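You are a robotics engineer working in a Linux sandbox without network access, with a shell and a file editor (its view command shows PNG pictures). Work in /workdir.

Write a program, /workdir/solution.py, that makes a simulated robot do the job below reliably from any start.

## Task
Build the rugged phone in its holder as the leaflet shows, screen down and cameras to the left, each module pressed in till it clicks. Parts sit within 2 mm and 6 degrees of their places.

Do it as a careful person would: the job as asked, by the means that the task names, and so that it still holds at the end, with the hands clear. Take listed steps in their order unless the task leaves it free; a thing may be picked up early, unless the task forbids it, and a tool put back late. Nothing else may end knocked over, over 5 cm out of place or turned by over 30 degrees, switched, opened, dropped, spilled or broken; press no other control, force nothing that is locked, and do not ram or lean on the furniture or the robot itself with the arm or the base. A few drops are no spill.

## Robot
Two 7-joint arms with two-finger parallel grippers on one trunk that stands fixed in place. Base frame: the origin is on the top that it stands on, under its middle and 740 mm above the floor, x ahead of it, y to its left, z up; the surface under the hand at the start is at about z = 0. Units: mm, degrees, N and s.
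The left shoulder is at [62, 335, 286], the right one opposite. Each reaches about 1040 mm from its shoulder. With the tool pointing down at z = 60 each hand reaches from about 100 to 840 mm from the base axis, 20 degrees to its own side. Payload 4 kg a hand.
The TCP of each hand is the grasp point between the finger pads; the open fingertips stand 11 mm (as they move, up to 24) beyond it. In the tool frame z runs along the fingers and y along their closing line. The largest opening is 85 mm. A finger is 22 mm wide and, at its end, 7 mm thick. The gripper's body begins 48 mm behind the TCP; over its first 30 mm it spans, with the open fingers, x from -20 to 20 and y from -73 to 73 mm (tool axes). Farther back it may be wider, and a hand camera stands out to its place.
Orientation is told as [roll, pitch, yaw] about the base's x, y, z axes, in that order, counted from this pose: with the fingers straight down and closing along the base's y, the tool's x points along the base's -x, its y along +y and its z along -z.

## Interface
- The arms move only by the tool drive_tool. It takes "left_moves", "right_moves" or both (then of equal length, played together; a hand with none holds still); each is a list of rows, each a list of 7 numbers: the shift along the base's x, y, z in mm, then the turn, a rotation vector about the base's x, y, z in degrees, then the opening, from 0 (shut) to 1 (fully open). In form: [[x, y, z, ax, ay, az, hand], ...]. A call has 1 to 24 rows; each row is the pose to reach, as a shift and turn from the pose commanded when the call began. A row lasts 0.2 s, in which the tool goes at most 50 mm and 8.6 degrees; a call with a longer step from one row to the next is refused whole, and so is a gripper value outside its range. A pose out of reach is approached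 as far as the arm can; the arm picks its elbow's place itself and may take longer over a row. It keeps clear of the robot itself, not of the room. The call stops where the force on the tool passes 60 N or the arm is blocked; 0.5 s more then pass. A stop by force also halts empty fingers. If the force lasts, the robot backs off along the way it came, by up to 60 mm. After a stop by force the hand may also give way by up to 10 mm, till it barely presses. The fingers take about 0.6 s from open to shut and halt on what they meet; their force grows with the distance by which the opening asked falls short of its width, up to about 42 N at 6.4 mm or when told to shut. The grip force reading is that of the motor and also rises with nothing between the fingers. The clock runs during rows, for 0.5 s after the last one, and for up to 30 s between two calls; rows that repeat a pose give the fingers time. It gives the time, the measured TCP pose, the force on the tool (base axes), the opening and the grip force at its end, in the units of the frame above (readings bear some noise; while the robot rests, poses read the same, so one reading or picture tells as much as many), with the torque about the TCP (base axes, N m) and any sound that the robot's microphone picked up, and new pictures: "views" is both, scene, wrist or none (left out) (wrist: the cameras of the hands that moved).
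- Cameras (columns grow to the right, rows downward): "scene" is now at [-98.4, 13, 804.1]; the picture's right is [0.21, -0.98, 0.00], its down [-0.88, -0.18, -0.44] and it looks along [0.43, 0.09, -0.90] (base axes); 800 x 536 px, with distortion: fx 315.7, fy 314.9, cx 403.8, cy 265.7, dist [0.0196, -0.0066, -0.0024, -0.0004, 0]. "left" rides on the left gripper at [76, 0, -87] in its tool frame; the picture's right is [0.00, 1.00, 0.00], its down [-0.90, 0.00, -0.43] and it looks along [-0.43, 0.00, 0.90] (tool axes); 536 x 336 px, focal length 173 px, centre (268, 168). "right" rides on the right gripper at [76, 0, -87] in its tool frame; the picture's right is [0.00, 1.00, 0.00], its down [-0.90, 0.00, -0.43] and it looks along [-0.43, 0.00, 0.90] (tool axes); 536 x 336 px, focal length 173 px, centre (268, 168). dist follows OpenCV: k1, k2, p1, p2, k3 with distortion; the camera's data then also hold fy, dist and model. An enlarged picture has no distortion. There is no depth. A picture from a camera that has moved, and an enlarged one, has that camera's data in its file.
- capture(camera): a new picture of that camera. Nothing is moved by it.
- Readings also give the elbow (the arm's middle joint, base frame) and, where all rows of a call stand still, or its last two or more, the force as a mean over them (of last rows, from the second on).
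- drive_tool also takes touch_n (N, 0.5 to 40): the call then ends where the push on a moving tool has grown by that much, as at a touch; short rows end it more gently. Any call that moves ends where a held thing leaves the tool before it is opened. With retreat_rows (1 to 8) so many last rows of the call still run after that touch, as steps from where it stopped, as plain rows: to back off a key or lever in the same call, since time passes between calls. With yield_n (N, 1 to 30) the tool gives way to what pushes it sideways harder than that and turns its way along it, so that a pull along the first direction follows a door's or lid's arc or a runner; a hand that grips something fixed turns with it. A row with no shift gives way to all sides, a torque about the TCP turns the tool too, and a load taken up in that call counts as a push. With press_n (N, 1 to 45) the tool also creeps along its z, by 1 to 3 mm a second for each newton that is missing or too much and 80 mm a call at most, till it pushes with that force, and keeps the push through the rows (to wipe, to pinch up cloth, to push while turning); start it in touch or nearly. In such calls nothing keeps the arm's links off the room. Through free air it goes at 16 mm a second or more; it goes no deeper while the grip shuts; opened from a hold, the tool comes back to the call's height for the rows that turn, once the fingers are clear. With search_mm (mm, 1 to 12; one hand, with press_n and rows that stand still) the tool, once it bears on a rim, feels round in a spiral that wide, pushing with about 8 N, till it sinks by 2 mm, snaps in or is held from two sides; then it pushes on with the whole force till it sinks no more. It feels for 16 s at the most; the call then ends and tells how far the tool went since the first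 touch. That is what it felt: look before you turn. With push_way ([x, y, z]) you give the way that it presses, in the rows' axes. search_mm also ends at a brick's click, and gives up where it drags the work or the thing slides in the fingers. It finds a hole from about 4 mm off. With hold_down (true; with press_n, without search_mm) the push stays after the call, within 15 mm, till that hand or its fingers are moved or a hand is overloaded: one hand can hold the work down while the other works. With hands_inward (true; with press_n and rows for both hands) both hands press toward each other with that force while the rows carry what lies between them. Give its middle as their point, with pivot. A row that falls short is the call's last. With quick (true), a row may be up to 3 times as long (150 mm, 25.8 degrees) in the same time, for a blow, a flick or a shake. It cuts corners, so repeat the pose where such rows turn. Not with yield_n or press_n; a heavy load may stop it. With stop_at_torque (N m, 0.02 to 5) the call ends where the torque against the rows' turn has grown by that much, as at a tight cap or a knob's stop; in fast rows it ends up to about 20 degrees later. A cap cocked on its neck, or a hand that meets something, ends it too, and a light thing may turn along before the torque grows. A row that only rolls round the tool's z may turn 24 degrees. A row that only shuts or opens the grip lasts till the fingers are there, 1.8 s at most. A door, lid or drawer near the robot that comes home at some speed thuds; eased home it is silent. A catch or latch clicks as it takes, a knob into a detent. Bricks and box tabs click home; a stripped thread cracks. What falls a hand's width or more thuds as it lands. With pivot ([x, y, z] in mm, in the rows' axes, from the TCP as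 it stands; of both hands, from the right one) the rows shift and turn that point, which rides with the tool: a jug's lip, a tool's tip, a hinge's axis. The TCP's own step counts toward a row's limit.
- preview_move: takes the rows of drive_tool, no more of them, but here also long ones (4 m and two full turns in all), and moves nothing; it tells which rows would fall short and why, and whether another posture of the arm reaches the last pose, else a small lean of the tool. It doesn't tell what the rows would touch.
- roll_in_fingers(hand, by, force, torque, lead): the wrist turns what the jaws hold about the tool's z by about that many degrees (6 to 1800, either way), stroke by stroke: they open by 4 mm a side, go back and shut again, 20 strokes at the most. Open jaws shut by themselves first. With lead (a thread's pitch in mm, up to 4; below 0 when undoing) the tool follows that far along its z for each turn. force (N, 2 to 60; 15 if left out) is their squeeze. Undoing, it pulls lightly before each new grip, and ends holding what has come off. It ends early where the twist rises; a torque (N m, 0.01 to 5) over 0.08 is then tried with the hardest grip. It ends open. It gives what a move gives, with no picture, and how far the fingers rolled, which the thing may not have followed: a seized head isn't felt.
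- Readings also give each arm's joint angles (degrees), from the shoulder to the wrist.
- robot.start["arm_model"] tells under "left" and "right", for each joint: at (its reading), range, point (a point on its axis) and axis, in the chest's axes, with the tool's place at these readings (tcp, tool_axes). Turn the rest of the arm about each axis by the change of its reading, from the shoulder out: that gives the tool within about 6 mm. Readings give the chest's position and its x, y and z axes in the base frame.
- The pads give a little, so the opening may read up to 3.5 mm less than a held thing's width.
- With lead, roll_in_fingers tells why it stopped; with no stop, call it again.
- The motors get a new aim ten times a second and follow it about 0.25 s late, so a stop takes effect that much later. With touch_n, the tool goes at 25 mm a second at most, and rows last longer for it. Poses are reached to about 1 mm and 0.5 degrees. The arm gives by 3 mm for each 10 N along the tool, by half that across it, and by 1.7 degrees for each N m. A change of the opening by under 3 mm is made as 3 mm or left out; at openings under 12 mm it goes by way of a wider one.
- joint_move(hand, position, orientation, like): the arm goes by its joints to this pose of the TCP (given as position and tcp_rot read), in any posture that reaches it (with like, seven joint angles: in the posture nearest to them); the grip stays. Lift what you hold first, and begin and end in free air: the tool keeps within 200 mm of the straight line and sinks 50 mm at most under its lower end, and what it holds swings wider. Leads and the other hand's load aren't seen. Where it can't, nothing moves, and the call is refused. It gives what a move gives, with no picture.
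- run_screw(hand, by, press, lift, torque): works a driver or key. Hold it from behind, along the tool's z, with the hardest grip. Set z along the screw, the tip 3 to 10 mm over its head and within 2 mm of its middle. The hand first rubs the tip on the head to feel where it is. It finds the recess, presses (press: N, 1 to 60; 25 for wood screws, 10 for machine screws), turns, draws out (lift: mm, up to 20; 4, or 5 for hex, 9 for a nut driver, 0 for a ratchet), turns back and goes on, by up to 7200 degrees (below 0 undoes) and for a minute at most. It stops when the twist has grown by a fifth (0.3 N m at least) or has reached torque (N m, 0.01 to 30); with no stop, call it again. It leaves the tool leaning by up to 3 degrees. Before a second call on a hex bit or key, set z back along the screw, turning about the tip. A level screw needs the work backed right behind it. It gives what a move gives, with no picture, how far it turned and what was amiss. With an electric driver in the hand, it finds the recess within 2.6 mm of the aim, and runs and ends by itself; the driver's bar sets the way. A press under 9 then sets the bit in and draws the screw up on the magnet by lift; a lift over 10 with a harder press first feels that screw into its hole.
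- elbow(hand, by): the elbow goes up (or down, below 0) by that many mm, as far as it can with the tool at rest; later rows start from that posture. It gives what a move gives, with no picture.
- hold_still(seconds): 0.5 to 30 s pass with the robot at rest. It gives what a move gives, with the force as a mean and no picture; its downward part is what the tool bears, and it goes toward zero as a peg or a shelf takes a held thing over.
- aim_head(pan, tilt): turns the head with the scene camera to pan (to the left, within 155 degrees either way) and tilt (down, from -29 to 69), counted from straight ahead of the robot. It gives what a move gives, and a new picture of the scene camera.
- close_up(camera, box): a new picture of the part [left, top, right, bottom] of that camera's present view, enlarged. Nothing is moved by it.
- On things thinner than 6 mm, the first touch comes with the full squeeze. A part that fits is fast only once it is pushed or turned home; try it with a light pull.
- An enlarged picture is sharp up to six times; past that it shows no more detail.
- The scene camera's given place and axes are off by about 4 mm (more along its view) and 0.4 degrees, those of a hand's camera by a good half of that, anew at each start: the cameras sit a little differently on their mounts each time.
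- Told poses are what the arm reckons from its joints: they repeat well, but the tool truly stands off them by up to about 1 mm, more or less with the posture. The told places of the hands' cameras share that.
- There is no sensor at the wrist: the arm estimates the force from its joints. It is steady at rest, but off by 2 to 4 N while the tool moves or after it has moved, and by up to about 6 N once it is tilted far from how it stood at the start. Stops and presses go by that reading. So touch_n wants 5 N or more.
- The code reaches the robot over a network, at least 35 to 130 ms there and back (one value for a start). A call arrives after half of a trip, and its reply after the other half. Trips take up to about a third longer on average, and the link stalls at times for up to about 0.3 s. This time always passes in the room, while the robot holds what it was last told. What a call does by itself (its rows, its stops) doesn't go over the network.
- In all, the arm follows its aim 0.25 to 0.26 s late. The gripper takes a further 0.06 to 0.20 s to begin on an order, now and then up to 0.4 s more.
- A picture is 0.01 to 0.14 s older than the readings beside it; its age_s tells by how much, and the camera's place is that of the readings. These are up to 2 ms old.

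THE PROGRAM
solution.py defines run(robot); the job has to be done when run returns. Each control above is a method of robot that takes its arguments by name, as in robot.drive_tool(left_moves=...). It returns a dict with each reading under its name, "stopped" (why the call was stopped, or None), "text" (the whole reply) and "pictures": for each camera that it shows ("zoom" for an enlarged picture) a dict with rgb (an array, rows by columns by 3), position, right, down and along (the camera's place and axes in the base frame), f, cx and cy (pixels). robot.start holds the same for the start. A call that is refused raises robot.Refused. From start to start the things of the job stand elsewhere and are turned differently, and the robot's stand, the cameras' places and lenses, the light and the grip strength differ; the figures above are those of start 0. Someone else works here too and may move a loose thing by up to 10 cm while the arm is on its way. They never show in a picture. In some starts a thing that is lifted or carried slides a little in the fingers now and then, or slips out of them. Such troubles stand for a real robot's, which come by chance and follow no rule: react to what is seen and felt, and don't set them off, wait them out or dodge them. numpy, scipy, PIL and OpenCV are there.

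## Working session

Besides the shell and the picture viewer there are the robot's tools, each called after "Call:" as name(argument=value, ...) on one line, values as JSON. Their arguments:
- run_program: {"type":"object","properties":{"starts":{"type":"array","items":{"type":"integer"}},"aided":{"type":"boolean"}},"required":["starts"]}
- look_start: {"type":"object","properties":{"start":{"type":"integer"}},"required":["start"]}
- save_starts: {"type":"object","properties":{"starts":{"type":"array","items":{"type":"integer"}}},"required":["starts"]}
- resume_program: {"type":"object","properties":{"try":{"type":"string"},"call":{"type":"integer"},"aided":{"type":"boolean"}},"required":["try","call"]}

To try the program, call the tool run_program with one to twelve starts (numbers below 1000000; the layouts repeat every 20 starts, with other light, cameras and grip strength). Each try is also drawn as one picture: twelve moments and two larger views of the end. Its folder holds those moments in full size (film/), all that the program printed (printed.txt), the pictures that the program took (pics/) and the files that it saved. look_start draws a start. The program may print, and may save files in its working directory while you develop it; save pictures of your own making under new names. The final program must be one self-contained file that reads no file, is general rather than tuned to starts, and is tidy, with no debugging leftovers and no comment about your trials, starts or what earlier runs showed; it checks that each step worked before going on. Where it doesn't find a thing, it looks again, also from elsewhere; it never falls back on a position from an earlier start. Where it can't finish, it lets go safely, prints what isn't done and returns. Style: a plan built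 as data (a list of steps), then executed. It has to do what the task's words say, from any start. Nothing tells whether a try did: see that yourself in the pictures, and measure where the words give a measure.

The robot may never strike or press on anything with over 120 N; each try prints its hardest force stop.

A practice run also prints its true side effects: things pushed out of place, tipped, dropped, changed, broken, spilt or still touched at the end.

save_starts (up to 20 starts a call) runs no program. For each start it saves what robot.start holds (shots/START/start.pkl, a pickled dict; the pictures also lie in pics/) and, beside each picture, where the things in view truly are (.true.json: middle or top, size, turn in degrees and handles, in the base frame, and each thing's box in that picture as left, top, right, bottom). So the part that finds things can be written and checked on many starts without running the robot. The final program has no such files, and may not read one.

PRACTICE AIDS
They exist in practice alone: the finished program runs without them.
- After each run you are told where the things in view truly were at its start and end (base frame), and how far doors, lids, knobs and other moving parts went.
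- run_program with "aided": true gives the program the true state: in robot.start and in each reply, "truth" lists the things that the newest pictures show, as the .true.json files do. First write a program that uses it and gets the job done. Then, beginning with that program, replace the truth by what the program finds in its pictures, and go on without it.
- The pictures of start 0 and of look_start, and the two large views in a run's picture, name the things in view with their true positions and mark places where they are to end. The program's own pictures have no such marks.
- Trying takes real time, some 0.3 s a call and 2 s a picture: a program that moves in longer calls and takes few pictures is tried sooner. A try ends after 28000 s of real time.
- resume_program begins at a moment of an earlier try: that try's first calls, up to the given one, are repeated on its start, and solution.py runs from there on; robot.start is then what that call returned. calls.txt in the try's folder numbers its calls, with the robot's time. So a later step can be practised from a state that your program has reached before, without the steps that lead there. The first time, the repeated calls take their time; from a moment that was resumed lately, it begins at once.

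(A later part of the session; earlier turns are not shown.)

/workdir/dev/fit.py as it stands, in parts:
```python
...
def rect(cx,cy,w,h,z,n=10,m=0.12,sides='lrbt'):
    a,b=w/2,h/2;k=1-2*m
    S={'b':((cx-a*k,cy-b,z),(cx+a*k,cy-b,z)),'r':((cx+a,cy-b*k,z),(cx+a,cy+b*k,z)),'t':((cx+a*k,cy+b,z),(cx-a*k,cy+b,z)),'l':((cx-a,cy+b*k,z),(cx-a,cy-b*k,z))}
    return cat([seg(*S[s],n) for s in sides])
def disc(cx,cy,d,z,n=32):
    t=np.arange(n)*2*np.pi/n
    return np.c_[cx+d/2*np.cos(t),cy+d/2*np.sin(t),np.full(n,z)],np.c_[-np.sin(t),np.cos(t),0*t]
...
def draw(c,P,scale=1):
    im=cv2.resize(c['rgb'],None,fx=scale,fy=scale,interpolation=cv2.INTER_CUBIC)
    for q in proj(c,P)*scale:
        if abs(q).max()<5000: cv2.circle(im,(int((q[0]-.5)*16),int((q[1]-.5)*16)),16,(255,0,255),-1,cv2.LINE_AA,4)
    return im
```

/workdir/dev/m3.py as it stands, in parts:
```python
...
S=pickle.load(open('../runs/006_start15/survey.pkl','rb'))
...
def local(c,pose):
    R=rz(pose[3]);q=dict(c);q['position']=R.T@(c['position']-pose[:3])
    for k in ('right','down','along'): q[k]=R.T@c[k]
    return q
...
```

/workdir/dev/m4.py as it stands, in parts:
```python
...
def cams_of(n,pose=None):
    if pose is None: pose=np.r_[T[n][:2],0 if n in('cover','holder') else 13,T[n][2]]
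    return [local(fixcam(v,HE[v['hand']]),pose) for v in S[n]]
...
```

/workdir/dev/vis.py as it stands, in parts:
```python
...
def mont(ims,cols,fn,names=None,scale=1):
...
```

View /workdir/pics/a.png

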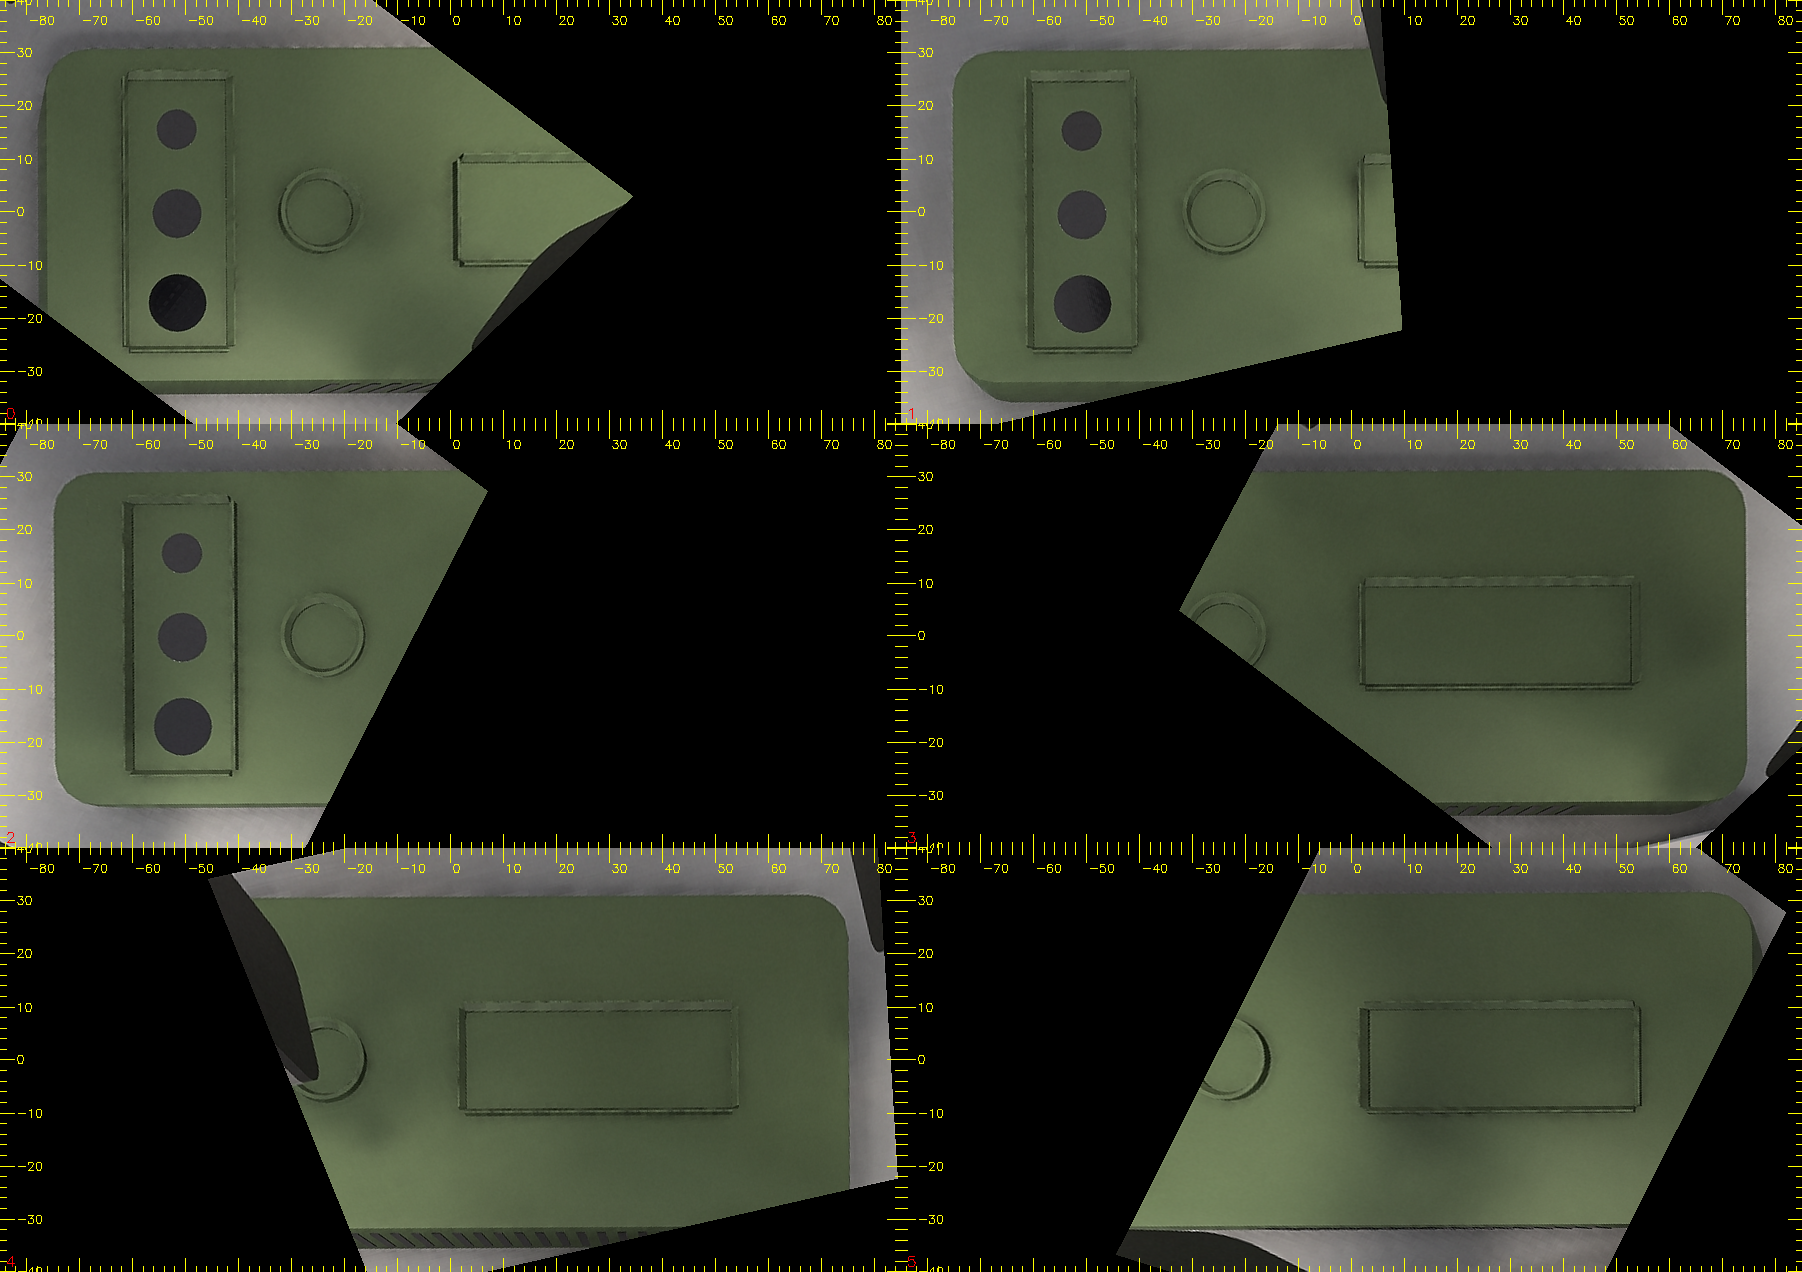

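View /workdir/pics/b.png

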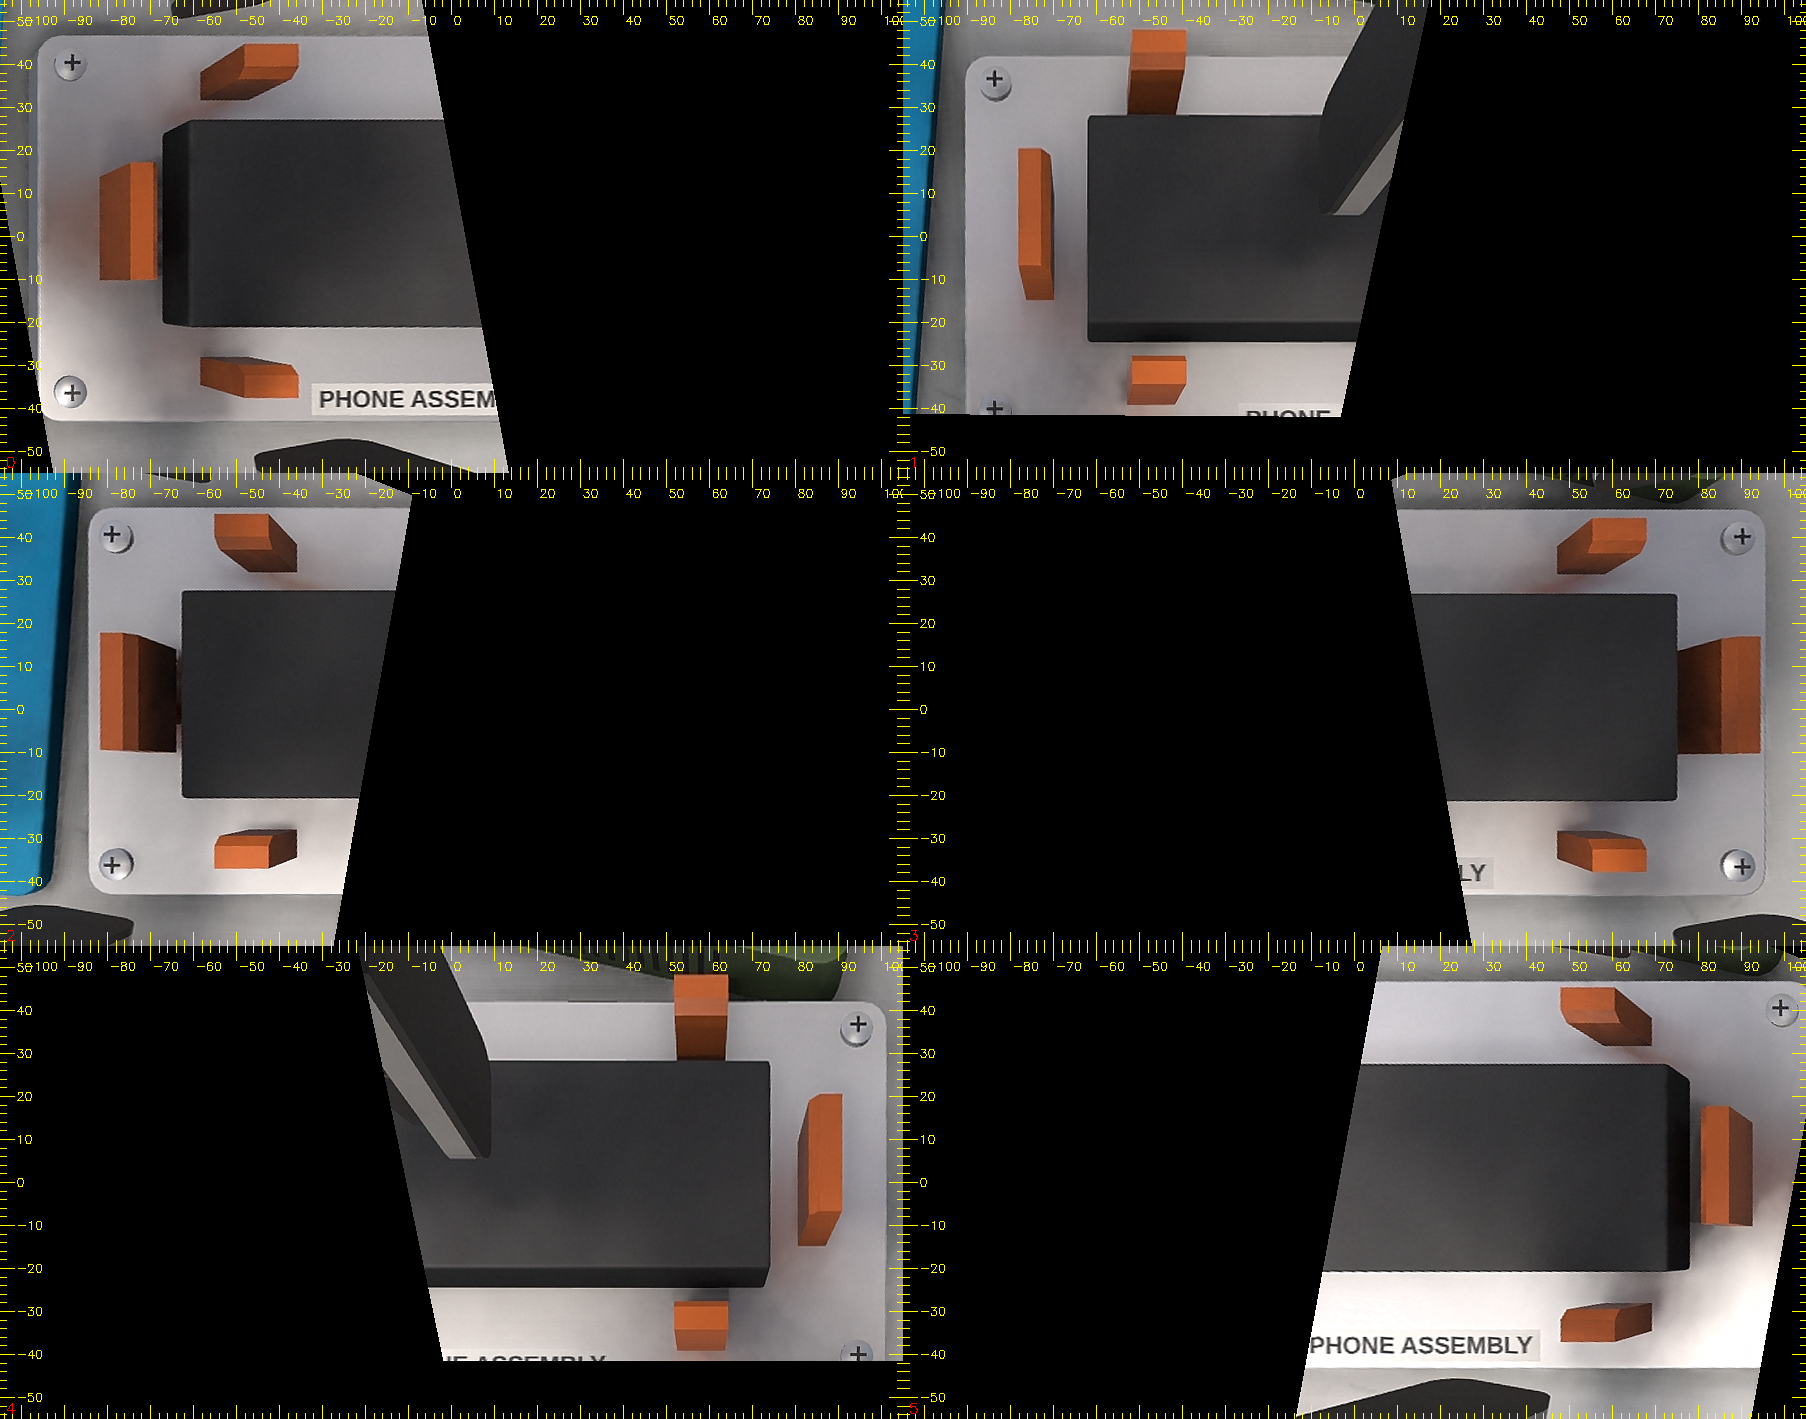

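```bash
cd /workdir/dev; cat > m5.py <<'EOF'
from m4 import *
import sys
def stripes(n,pitch,w,h,z,cx=0): return cat([rect(cx,(k-(n-1)/2)*pitch,w,h,z,4,sides='bt') for k in range(n)]+[rect(cx,(k-(n-1)/2)*pitch,w,h,z,1,sides='lr') for k in range(n)])
M={
'motor':(dict(D=9,d=7,z=4),lambda D,d,z:[disc(0,0,D,z),disc(0,0,d,z)]),
'reader':(dict(D=12,d=10,z=4),lambda D,d,z:[disc(0,0,D,z),disc(0,0,d,z)]),
'ear':(dict(a=6,b=11,p=1.8,w=4,h=1,z=5),lambda a,b,p,w,h,z:[rect(0,0,a,b,z),stripes(5,p,w,h,z)]),
'speaker':(dict(a=15,b=17,p=1.85,w=10,h=1,z=6),lambda a,b,p,w,h,z:[rect(0,0,a,b,z,m=.2),stripes(7,p,w,h,z)]),
'antenna':(dict(a=7.6,b=10.6,p=3,w=6,h=1.2,z=5),lambda a,b,p,w,h,z:[rect(0,0,a,b,z,sides='t'),stripes(3,p,w,h,z)]),
'card':(dict(a=9,b=7,p=2.3,h=1.3,z=4,B=12),lambda a,b,p,h,z,B:[rect(0,0,a,b,z),stripes(3,p,a,h,z),rect(0,0,14,B,z,sides='t')]),
'shield':(dict(a=14,b=12,u=4,v=3,d=1.2,z=4),lambda a,b,u,v,d,z:[rect(0,0,a,b,z)]+[disc(i*u,j*v,d,z,10) for i in (-1,1) for j in (-1,1)]),
'large':(dict(a=13,zb=6,d1=8.8,d2=6.3,d3=2.8,z=7),lambda a,zb,d1,d2,d3,z:[rect(0,0,a,a,zb),disc(0,0,d1,z),disc(0,0,d2,z),disc(0,0,d3,z,12)]),
'medium':(dict(a=11,zb=5.5,d1=7.5,d2=5.4,d3=2.3,z=6.5),lambda a,zb,d1,d2,d3,z:[rect(0,0,a,a,zb),disc(0,0,d1,z),disc(0,0,d2,z),disc(0,0,d3,z,12)]),
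'small':(dict(a=9,zb=5,d1=6.2,d2=4.5,d3=2,z=6),lambda a,zb,d1,d2,d3,z:[rect(0,0,a,a,zb,sides='t'),disc(0,0,d1,z),disc(0,0,d2,z),disc(0,0,d3,z,12)]),
'link':(dict(a=5,b=9,z=7,e=9,h=8,zf=5.5),lambda a,b,z,e,h,zf:[rect(-6,0,a,b,z),rect(e-5,0,10,h,zf,sides='trb')]),
'coil':(dict(a=26,b=22,zb=2.6,d1=18.6,d2=7.6,z=3),lambda a,b,zb,d1,d2,z:[rect(0,0,a,b,zb,sides='t'),disc(0,0,d1,z),disc(0,0,d2,z)]),
'window':(dict(p=16.5,d1=11,d2=8,d3=3.4,z=4,a=18,b=50),lambda p,d1,d2,d3,z,a,b:[disc(0,k*p,d,z,20) for k in(-1,0,1) for d in(d1,d2,d3)]+[rect(0,0,a,b,z,sides='t')]),
'grip':(dict(p=2.55,w=36.4,h=1.3,z=4,b=18),lambda p,w,h,z,b:[stripes(4,p,w,h,z),rect(0,0,50,b,z,sides='t')]),
'ribbon':(dict(u=34.6,a=5.2,b=9.2,z=8,p=1.35,h=.65,zb=6.3,B=9),lambda u,a,b,z,p,h,zb,B:[rect(-u,0,a,b,z,5),rect(u,0,a,b,z,5),rect(0,0,60,B,zb,20,sides='t'),rect(-20,0,20,B,zb,sides='b'),rect(20,0,20,B,zb,sides='b')]),
'charge':(dict(u=-5.5,v=-1,a=6,b=10,z=2,A=21,B=22),lambda u,v,a,b,z,A,B:[rect(u,v,a,b,z),rect(0,0,A,B,z,sides='t'),rect(0,0,21,22,z,sides='lr'),rect(0,0,21,22,z-2,sides='b')]),
'cell':(dict(u=-22.2,v=-14,a=7.5,b=10.6,z=6,cu=5.5,cv=-10),lambda u,v,a,b,z,cu,cv:[rect(u,v,a,b,z,sides='trb'),rect(0,0,51.6,47.6,z,20,sides='t'),rect(0,0,51.6,47.6,z-3,20,sides='lr')]),
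'board':(dict(z=2,cu=-15.5,v1=16,v2=0,v3=-17,su=4,v4=17,v5=-17,ru=19,v6=12,v7=-14),lambda z,cu,v1,v2,v3,su,v4,v5,ru,v6,v7:[rect(cu,v1,9,9,z),rect(cu,v2,11,11,z),rect(cu,v3,13,13,z),rect(su,v5,14,12,z),rect(ru,v6,6,10,z),rect(ru,v7,6,10,z),rect(0,0,48,52,z,30,sides='tlr')]),
'cover':(dict(z=12,u=-51.5,v1=16,v2=0,v3=-17,d1=7.6,d2=9.3,d3=11,a=152,b=64),lambda z,u,v1,v2,v3,d1,d2,d3,a,b:[disc(u,v1,d1,z),disc(u,v2,d2,z),disc(u,v3,d3,z),rect(0,0,a,b,z,30)]),
'holder':(dict(z=19,a=136,b=48),lambda z,a,b:[rect(0,0,a,b,z,30,m=.03,sides='tlr'),rect(0,0,a,b,z,30,m=.03,sides='b')]),
}
OFF={'board':(-.7,-.1),'cell':(-.5,-.2),'holder':(5.7,3.3),'grip':(-.9,.3),'ribbon':(-.6,-.2),'coil':(-.2,0),'charge':(-.3,-.2),'cover':(0,-.3),'speaker':(0,.3)}
POSE={}
ims=[]
for n,(d,f) in M.items():
    C=cams_of(n);k=list(d);V=S[n]
    def fn(x):
        P,Tn=cat(f(*x[3:3+len(k)]));R=rz(x[2]);P=P@R.T+[x[0],x[1],0]
        o=[]
        for i,c in enumerate(C):
            c=dict(c);c['position']=c['position']+x[3+len(k)+3*i:6+len(k)+3*i];o.append((c,P,Tn@R.T))
        return o
    x0=np.r_[OFF.get(n,(0,0)),0,list(d.values()),np.zeros(3*len(C))]
    x=fit(fn,x0,V,(4,3,2,2),prior=lambda x:np.r_[x[3+len(k):]*3,(x-x0)[:3+len(k)]*.1])
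    print(n,x[:3],{a:round(float(b),2) for a,b in zip(k,x[3:])})
    c,P,_=fn(x)[1]; ims.append(draw(c,P))
    POSE[n]=[local(c,np.r_[x[0],x[1],0,x[2]]) for c,_,_ in fn(x)]
pickle.dump(POSE,open('localcams.pkl','wb'))
mont(ims,4,'../pics/a.png',scale=.85)
EOF
python3 m5.py
```

```text
n 274 median res px 0.134
motor [ 0.092  0.055 -0.   ] {'D': 9.04, 'd': 6.86, 'z': 4.57}
n 274 median res px 0.115
reader [-0.181  0.594 -0.   ] {'D': 12.05, 'd': 10.04, 'z': 3.74}
n 381 median res px 0.101
ear [ 0.026 -0.116 -0.088] {'a': 6.03, 'b': 11.02, 'p': 1.8, 'w': 4.06, 'h': 0.97, 'z': 5.24}
n 461 median res px 0.069
speaker [-0.014  0.39   0.154] {'a': 15.1, 'b': 17.1, 'p': 1.86, 'w': 10.07, 'h': 1.0, 'z': 6.05}
n 138 median res px 0.087
antenna [-0.181  0.245  0.142] {'a': 7.6, 'b': 10.69, 'p': 2.99, 'w': 6.11, 'h': 1.3, 'z': 5.16}
n 336 median res px 0.106
card [-0.023  0.282 -0.037] {'a': 9.06, 'b': 6.99, 'p': 2.33, 'h': 1.26, 'z': 4.31, 'B': 11.72}
n 258 median res px 0.166
shield [-0.15   0.003  0.089] {'a': 13.91, 'b': 11.85, 'u': 3.99, 'v': 2.99, 'd': 1.16, 'z': 3.94}
n 482 median res px 0.092
large [-0.208 -0.037  0.081] {'a': 12.86, 'zb': 6.21, 'd1': 8.89, 'd2': 6.37, 'd3': 2.77, 'z': 7.52}
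n 478 median res px 0.104
medium [-0.142  0.12  -0.031] {'a': 10.9, 'zb': 5.59, 'd1': 7.56, 'd2': 5.4, 'd3': 2.35, 'z': 6.95}
n 238 median res px 0.076
small [-0.003  0.458  0.08 ] {'a': 9.83, 'zb': 2.88, 'd1': 6.23, 'd2': 4.45, 'd3': 1.92, 'z': 5.77}
n 301 median res px 0.098
link [-0.146  0.031 -0.102] {'a': 5.01, 'b': 9.03, 'z': 7.13, 'e': 9.0, 'h': 8.14, 'zf': 5.5}
n 317 median res px 0.063
coil [-0.431 -0.014  0.012] {'a': 26.0, 'b': 21.8, 'zb': 3.0, 'd1': 18.35, 'd2': 7.84, 'z': 3.63}
n 782 median res px 0.088
window [-0.2   -0.099  0.019] {'p': 16.45, 'd1': 10.83, 'd2': 7.76, 'd3': 3.32, 'z': 4.59, 'a': 18.0, 'b': 49.36}
n 220 median res px 0.069
grip [-0.697  0.199  0.457] {'p': 2.5, 'w': 36.1, 'h': 1.34, 'z': 4.8, 'b': 17.82}
n 297 median res px 0.115
ribbon [-0.335  0.23  -0.045] {'u': 34.77, 'a': 5.04, 'b': 9.07, 'z': 7.07, 'p': 1.35, 'h': 0.65, 'zb': 5.58, 'B': 9.19}
n 230 median res px 0.09
charge [-0.302  1.105  0.115] {'u': -5.52, 'v': -1.2, 'a': 6.24, 'b': 10.36, 'z': -1.58, 'A': 20.93, 'B': 21.76}
n 334 median res px 0.138
cell [-0.557 -1.676  0.284] {'u': -21.63, 'v': -12.61, 'a': 7.79, 'b': 10.34, 'z': 9.36, 'cu': 5.5, 'cv': -10.0}
n 1961 median res px 0.234
board [-1.23  -0.978  0.081] {'z': 3.18, 'cu': -14.86, 'v1': 16.24, 'v2': 0.47, 'v3': -16.28, 'su': 4.45, 'v4': 17.0, 'v5': -16.12, 'ru': 19.13, 'v6': 12.28, 'v7': -13.29}
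n 625 median res px 0.1
cover [-0.206 -0.03   0.313] {'z': 11.73, 'u': -51.04, 'v1': 16.54, 'v2': 0.52, 'v3': -16.53, 'd1': 7.59, 'd2': 9.27, 'd3': 10.94, 'a': 151.4, 'b': 64.03}
n 360 median res px 0.078
holder [5.8   3.133 0.011] {'z': 19.85, 'a': 135.89, 'b': 47.58}
```

```bash
cd /workdir; ls; ls dev runs pics | head -150; cat dev/base.py
```

```text
dev
pics
runs
shots
solution.py
start0
dev:
base.py
fit.py
frame_cams.pkl
layouts.py
localcams.pkl
m1.py
m2.py
m3.py
m4.py
m5.py
vis.py

pics:
a.png
b.png
c.png
d.png
m0.png
m1.png

runs:
002_start0
003_start0
004_start0
005_start0
006_start15
import numpy as np, cv2, pickle
from scipy.spatial.transform import Rotation as Rot
np.set_printoptions(precision=2, suppress=True, linewidth=160)
R0 = np.diag([-1., 1., -1.])
def rot_of(rpy): return Rot.from_euler('xyz', rpy, degrees=True).as_matrix() @ R0
class Arm:
    def __init__(s, robot, name):
        s.robot, s.name = robot, name
        s.last = robot.start
        s.g=min(1,max(0,s.last[name+'_opening']/85.3))
    p=property(lambda s: np.array(s.last[s.name+'_position'],float))
    R=property(lambda s: rot_of(s.last[s.name+'_tcp_rot']))
    F=property(lambda s: np.array(s.last[s.name+'_wrist_force'],float))
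    w=property(lambda s: s.last[s.name+'_opening'])
    def rows(s, rows, **kw):
        s.last = s.robot.drive_tool(**{s.name+'_moves': [[float(x) for x in w] for w in rows]}, **kw)
        s.g=rows[-1][6]
        return s.last
    def rel(s,d,n=1,hold=0,g=None,**kw):
        g = s.g if g is None else g
        rows=[[*(np.array(d)*k/n),0,0,0,g] for k in range(1,n+1)]
        return s.rows(rows+[rows[-1]]*hold,**kw)
    def move(s, p=None, rpy=None, g=None, speed=45, hold=0, **kw):
        p = s.p if p is None else np.array(p, float)
        R = s.R if rpy is None else rot_of(rpy)
        g = s.g if g is None else g
        while True:
            d = p - s.p; rv = Rot.from_matrix(R @ s.R.T).as_rotvec(degrees=True)
            n = max(1, int(np.ceil(max(np.linalg.norm(d)/speed, np.linalg.norm(rv)/8))))
            m = min(n, 24-hold)
            rows = [[*(d*k/n), *(rv*k/n), g] for k in range(1, m+1)]
            if m==n: rows += [rows[-1]]*hold
            r = s.rows(rows, **kw)
            if r['stopped']:
                print('STOP', r['stopped']); return r
            if m == n: return r
def proj(pic, P):
    d = np.asarray(P, float) - pic['position']
    z = d @ pic['along']
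    return np.stack([pic['cx'] + pic['f']*(d @ pic['right'])/z, pic['cy'] + pic['f']*(d @ pic['down'])/z], -1)
def zoom(robot, cam, pic, P, size):
    c = proj(pic, P); d = (np.asarray(P,float)-pic['position'])@pic['along']
    w = max(536/6, size*pic['f']/d); h = w*336/536
    l = np.clip(c[0]-w/2, 0, 536-w); t = np.clip(c[1]-h/2, 0, 336-h)
    return robot.close_up(camera=cam, box=[float(l), float(t), float(l+w), float(t+h)])['pictures']['zoom']
def campic(arm):
    p=arm.p; R=arm.R
    return dict(position=p+R@[76,0,-87], right=R@[0,1,0], down=R@[-0.9032,0,-0.4293], along=R@[-0.4293,0,0.9032], f=172.6,cx=268,cy=168)
def shot(arm,P,size):
    z=dict(zoom(arm.robot,arm.name,campic(arm),P,size)); z.update(tcp=arm.p,R=arm.R,w=arm.w,P=np.array(P,float),hand=arm.name); return z
```

```bash
cd /workdir; cat dev/vis.py dev/fit.py dev/m2.py; cat shots/0/pics/*scene*.true.json | head -80; ls shots/0 shots/0/pics
```

```text
import numpy as np, cv2, json
def load(path):
    d=json.load(open(path.replace('.png','.json')))
    for k in ['position','right','down','along']: d[k]=np.array(d[k],float)
    d['rgb']=cv2.imread(path)[:,:,::-1].copy(); return d
def proj(pic,P):
    d=np.asarray(P,float)-pic['position']; z=d@pic['along']
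    x=(d@pic['right'])/z; y=(d@pic['down'])/z
    if 'dist' in pic:
        k1,k2,p1,p2,k3=pic['dist']; r2=x*x+y*y; k=1+k1*r2+k2*r2*r2+k3*r2**3
        x,y=x*k+2*p1*x*y+p2*(r2+2*x*x), y*k+p1*(r2+2*y*y)+2*p2*x*y
    return np.stack([pic['cx']+pic['f']*x, pic['cy']+pic.get('fy',pic['f'])*y],-1)
def ortho(pic,c,yaw,z,w,h,res=0.1):
    a=np.radians(yaw); u=np.array([np.cos(a),np.sin(a),0]); v=np.array([-np.sin(a),np.cos(a),0])
    xs=(np.arange(int(w/res))+.5)*res-w/2; ys=h/2-(np.arange(int(h/res))+.5)*res
    P=np.array([c[0],c[1],z])+xs[None,:,None]*u+ys[:,None,None]*v
    q=proj(pic,P).astype(np.float32)-0.5
    return cv2.remap(pic['rgb'],q[...,0],q[...,1],cv2.INTER_CUBIC)
def grid(im,res,step=10):
    im=im.copy(); H,W=im.shape[:2]
    for k in range(-30,31):
        x=int(W/2+k*step/res); y=int(H/2-k*step/res)
        if 0<=x<W: cv2.line(im,(x,0),(x,8),(255,0,0),1); cv2.putText(im,str(k*step),(x+2,18),0,0.4,(255,0,0))
        if 0<=y<H: cv2.line(im,(0,y),(8,y),(255,0,0),1); cv2.putText(im,str(k*step),(10,y+4),0,0.4,(255,0,0))
    return im
def save(path,im): cv2.imwrite(path,np.ascontiguousarray(im[:,:,::-1]))
import pickle
def mont(ims,cols,fn,names=None,scale=1):
    o=[]
    H=max(i.shape[0] for i in ims);W=max(i.shape[1] for i in ims)
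    for k,im in enumerate(ims):
        b=np.zeros((H,W,3),np.uint8); b[:im.shape[0],:im.shape[1]]=im if im.ndim==3 else im[...,None]
        if scale!=1: b=cv2.resize(b,None,fx=scale,fy=scale,interpolation=cv2.INTER_AREA if scale<1 else cv2.INTER_CUBIC)
        if names: cv2.putText(b,str(names[k]),(5,b.shape[0]-6),0,0.5,(255,0,0))
        o.append(b)
    while len(o)%cols: o.append(o[0]*0)
    save(fn,np.vstack([np.hstack(o[i:i+cols]) for i in range(0,len(o),cols)]))
import numpy as np, cv2, pickle
from scipy.optimize import least_squares
from scipy.spatial.transform import Rotation as Rot
from vis import *
np.set_printoptions(precision=3, suppress=True, linewidth=170)
def rz(a):
    a=np.radians(a); return np.array([[np.cos(a),-np.sin(a),0],[np.sin(a),np.cos(a),0],[0,0,1]])
def fixcam(p,he,noise=None):
    """he: translation (3) in tool frame, rotation (3, deg) in tool frame"""
    q=dict(p); R=p['R']
    D=Rot.from_rotvec(R@np.asarray(he[3:]),degrees=True).as_matrix()
    q['position']=p['position']+R@np.asarray(he[:3])+(0 if noise is None else noise)
    for k in ('right','down','along'): q[k]=D@p[k]
    return q
def seg(a,b,n):
    a=np.array(a,float);b=np.array(b,float);t=((np.arange(n)+.5)/n)[:,None]
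    return a+(b-a)*t, np.tile((b-a)/np.linalg.norm(b-a),(n,1))
def rect(cx,cy,w,h,z,n=10,m=0.12,sides='lrbt'):
    a,b=w/2,h/2;k=1-2*m
    S={'b':((cx-a*k,cy-b,z),(cx+a*k,cy-b,z)),'r':((cx+a,cy-b*k,z),(cx+a,cy+b*k,z)),'t':((cx+a*k,cy+b,z),(cx-a*k,cy+b,z)),'l':((cx-a,cy+b*k,z),(cx-a,cy-b*k,z))}
    return cat([seg(*S[s],n) for s in sides])
def disc(cx,cy,d,z,n=32):
    t=np.arange(n)*2*np.pi/n
    return np.c_[cx+d/2*np.cos(t),cy+d/2*np.sin(t),np.full(n,z)],np.c_[-np.sin(t),np.cos(t),0*t]
def cat(L): return np.vstack([l[0] for l in L]),np.vstack([l[1] for l in L])
def search(p,P,T,reach):
    if 'F' not in p: p['F']=cv2.GaussianBlur(p['rgb'].astype(np.float32),(0,0),0.8)
    q=proj(p,P);t=proj(p,P+T*0.1)-q;t/=np.linalg.norm(t,axis=1)[:,None];n=np.c_[t[:,1],-t[:,0]]
    s=np.arange(-reach-1,reach+1.01,0.5)
    prof=0
    for k in (-1.5,0,1.5):
        X=(q[:,None]+n[:,None]*s[None,:,None]+t[:,None]*k-0.5).astype(np.float32)
        prof=prof+cv2.remap(p['F'],X[...,0],X[...,1],cv2.INTER_LINEAR,borderMode=cv2.BORDER_REPLICATE)/3
    g=np.linalg.norm(prof[:,2:]-prof[:,:-2],axis=2);s=s[1:-1]
    i=np.clip(g.argmax(1),1,len(s)-2);r=np.arange(len(q))
    a,b,c=g[r,i-1],g[r,i],g[r,i+1]
    off=s[i]+0.25*np.clip((a-c)/np.minimum(a-2*b+c,-1e-6),-2,2)
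    H,W=p['rgb'].shape[:2]
    ok=(b>5)&(b>=a)&(b>=c)&(q[:,0]>3)&(q[:,0]<W-3)&(q[:,1]>3)&(q[:,1]<H-3)
    return q+n*off[:,None],n,ok
def fit(fn,x0,views,reaches=(12,6,3,2),prior=None,verbose=True):
    """fn(x)-> list of (cam,P,T) per view"""
    x=np.array(x0,float)
    for reach in reaches:
        M=[search({**c,'F':v.setdefault('F',cv2.GaussianBlur(v['rgb'].astype(np.float32),(0,0),0.8))},P,T,reach) for v,(c,P,T) in zip(views,fn(x))]
        def res(x):
            r=[(((proj(c,P)-q)*n).sum(1))[ok] for (c,P,T),(q,n,ok) in zip(fn(x),M)]
            if prior: r.append(prior(x))
            return np.concatenate(r)
        o=least_squares(res,x,loss='cauchy',f_scale=max(.3,reach/5),x_scale='jac',max_nfev=40);x=o.x
    if verbose: print('n',len(o.fun),'median res px',np.median(abs(o.fun)).round(3))
    return x
def draw(c,P,scale=1):
    im=cv2.resize(c['rgb'],None,fx=scale,fy=scale,interpolation=cv2.INTER_CUBIC)
    for q in proj(c,P)*scale:
        if abs(q).max()<5000: cv2.circle(im,(int((q[0]-.5)*16),int((q[1]-.5)*16)),16,(255,0,255),-1,cv2.LINE_AA,4)
    return im
from fit import *
S=pickle.load(open('../runs/006_start15/survey.pkl','rb'))
def tip(w): return 10.8+np.sqrt(57.5**2-(w/2-5.5)**2)-44
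def pads(w,t,g):
    hw,L,th,si,r=g
    E=[]
    for s in (-1,1):
        E+=[seg((hw,s*(w/2+th),t-6),(hw,s*(w/2+th),t-10),4),
            seg((hw,s*(w/2+si),t-6),(hw,s*(w/2+si),t-L+2),12),
            seg((-hw,s*w/2,t-6),(-hw,s*w/2,t-L+5),12),
            seg((-5,s*w/2,t),(5,s*w/2,t),6),
            seg((hw,s*(w/2+si+.6),t-L),(hw,s*(w/2+th-2),t-L),5),
            seg((hw-r*.17,s*(w/2+.7),t-r*.45),(hw-r*.17,s*(w/2+th-.7),t-r*.45),6)]
    return cat(E)
def cam_tool(p):
    R=p['R']; q=dict(p)
    q['position']=R.T@(p['position']-p['tcp'])
    for k in ('right','down','along'): q[k]=R.T@p[k]
    q['R']=np.eye(3); return q
if __name__=='__main__':
    V=[cam_tool(p) for p in S['fingers_left']]
    def fn(x):
        he=np.r_[.477,1.729,x[0],-.095,-.208,.056]
        return [(fixcam(v,he+np.r_[x[12],x[13],0,0,0,0]),*pads(v['w']+x[6+i],tip(v['w'])+x[9+i],x[1:6])) for i,v in enumerate(V)]
    x=fit(fn,np.r_[-2,11,37.5,7.4,1.6,5,0,0,0,0,0,0,0,0],V,(8,5,3,2),prior=lambda x:np.r_[x[6:9]*1,x[9:12]*1,x[12:14]*3])
    print(x)
    mont([draw(c,P,1.5) for c,P,T in fn(x)],2,'../pics/a.png')
    g=x[1:6]
    for k,VV in [('l15',V),('r15',[cam_tool(p) for p in S['fingers_right']])]:
      for sel in ([0,1,2],[0],[1],[2]):
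        W=[VV[i] for i in sel]
        def fn(x): return [(fixcam(v,x[:6]),*pads(v['w']+x[6+i],tip(v['w']+x[6+i]),g)) for i,v in enumerate(W)]
        x=fit(fn,np.r_[0,1,-1,np.zeros(3+len(W))] if sel==[0,1,2] else np.r_[x[:6],0],W,(12,8,5,3,2),prior=lambda x:x[6:]*.5,verbose=False);print(k,sel,x)
{"time_s": 0.0, "things": [{"name": "screen frame", "centre": [247.0, -41.0, 16.0], "size": [152.0, 64.0, 6.0], "yaw": -91.0, "tilt": 0, "foot_top_z": [13.0, 19.0], "box": [420, 268, 479, 301]}, {"name": "antenna block", "centre": [302.0, 216.0, 16.0], "size": [8.0, 11.0, 5.0], "yaw": -111.0, "tilt": 0, "foot_top_z": [13.0, 18.0]}, {"name": "main board", "centre": [304.0, -188.0, 16.0], "size": [48.0, 52.0, 6.0], "yaw": -88.0, "tilt": 0, "foot_top_z": [13.0, 19.0], "box": [497, 266, 515, 285]}, {"name": "charge board", "centre": [314.0, 267.0, 16.0], "size": [21.0, 22.0, 6.0], "yaw": -99.0, "tilt": 0, "foot_top_z": [13.0, 19.0], "box": [342, 240, 351, 248]}, {"name": "loudspeaker", "centre": [157.0, 144.0, 16.0], "size": [21.0, 22.0, 6.0], "yaw": -102.0, "tilt": 0, "foot_top_z": [13.0, 19.0], "box": [370, 297, 381, 307]}, {"name": "copper shield", "centre": [290.0, 165.0, 15.0], "size": [14.0, 12.0, 4.0], "yaw": -106.0, "tilt": 0, "foot_top_z": [13.0, 17.0], "box": [376, 254, 383, 259]}, {"name": "card module", "centre": [169.0, 195.0, 15.0], "size": [14.0, 12.0, 4.0], "yaw": -98.0, "tilt": 0, "foot_top_z": [13.0, 17.0], "box": [355, 291, 361, 297]}, {"name": "large camera", "centre": [241.0, 231.0, 17.0], "size": [13.0, 13.0, 7.0], "yaw": -105.0, "tilt": 0, "foot_top_z": [13.0, 20.0], "box": [349, 264, 356, 271]}, {"name": "medium camera", "centre": [193.0, 296.0, 16.0], "size": [11.0, 11.0, 7.0], "yaw": -111.0, "tilt": 0, "foot_top_z": [13.0, 20.0], "box": [321, 276, 327, 281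]}, {"name": "small camera", "centre": [277.0, 115.0, 16.0], "size": [9.0, 9.0, 6.0], "yaw": -103.0, "tilt": 0, "foot_top_z": [13.0, 19.0]}, {"name": "phone cell", "centre": [220.0, -189.0, 17.0], "size": [52.0, 48.0, 7.0], "yaw": -90.0, "tilt": 0, "foot_top_z": [13.0, 20.0], "box": [494, 293, 516, 314]}, {"name": "charging coil", "centre": [218.0, -265.0, 14.0], "size": [26.0, 22.0, 3.0], "yaw": -87.0, "tilt": 0, "foot_top_z": [13.0, 16.0], "box": [529, 306, 540, 315]}, {"name": "red power link", "centre": [228.0, 174.0, 17.0], "size": [18.0, 10.0, 7.0], "yaw": -104.0, "tilt": 0, "foot_top_z": [13.0, 20.0], "box": [367, 272, 374, 278]}, {"name": "orange bridge ribbon", "centre": [298.0, -292.0, 17.0], "size": [76.0, 10.0, 8.0], "yaw": -91.0, "tilt": 0, "foot_top_z": [13.0, 21.0], "box": [531, 279, 561, 288]}, {"name": "green back cover", "centre": [460.0, -107.0, 7.0], "size": [152.0, 64.0, 13.0], "yaw": -91.0, "tilt": 0, "foot_top_z": [0.0, 13.0], "box": [455, 212, 508, 240]}, {"name": "camera window", "centre": [233.0, -327.0, 15.0], "size": [18.0, 50.0, 4.0], "yaw": -85.0, "tilt": 0, "foot_top_z": [13.0, 17.0], "box": [555, 300, 564, 319]}]}shots/0:
pics
start.pkl

shots/0/pics:
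000_left.json
000_left.png
000_left.true.json
000_right.json
000_right.png
000_right.true.json
000_scene.json
000_scene.png
000_scene.true.json
```

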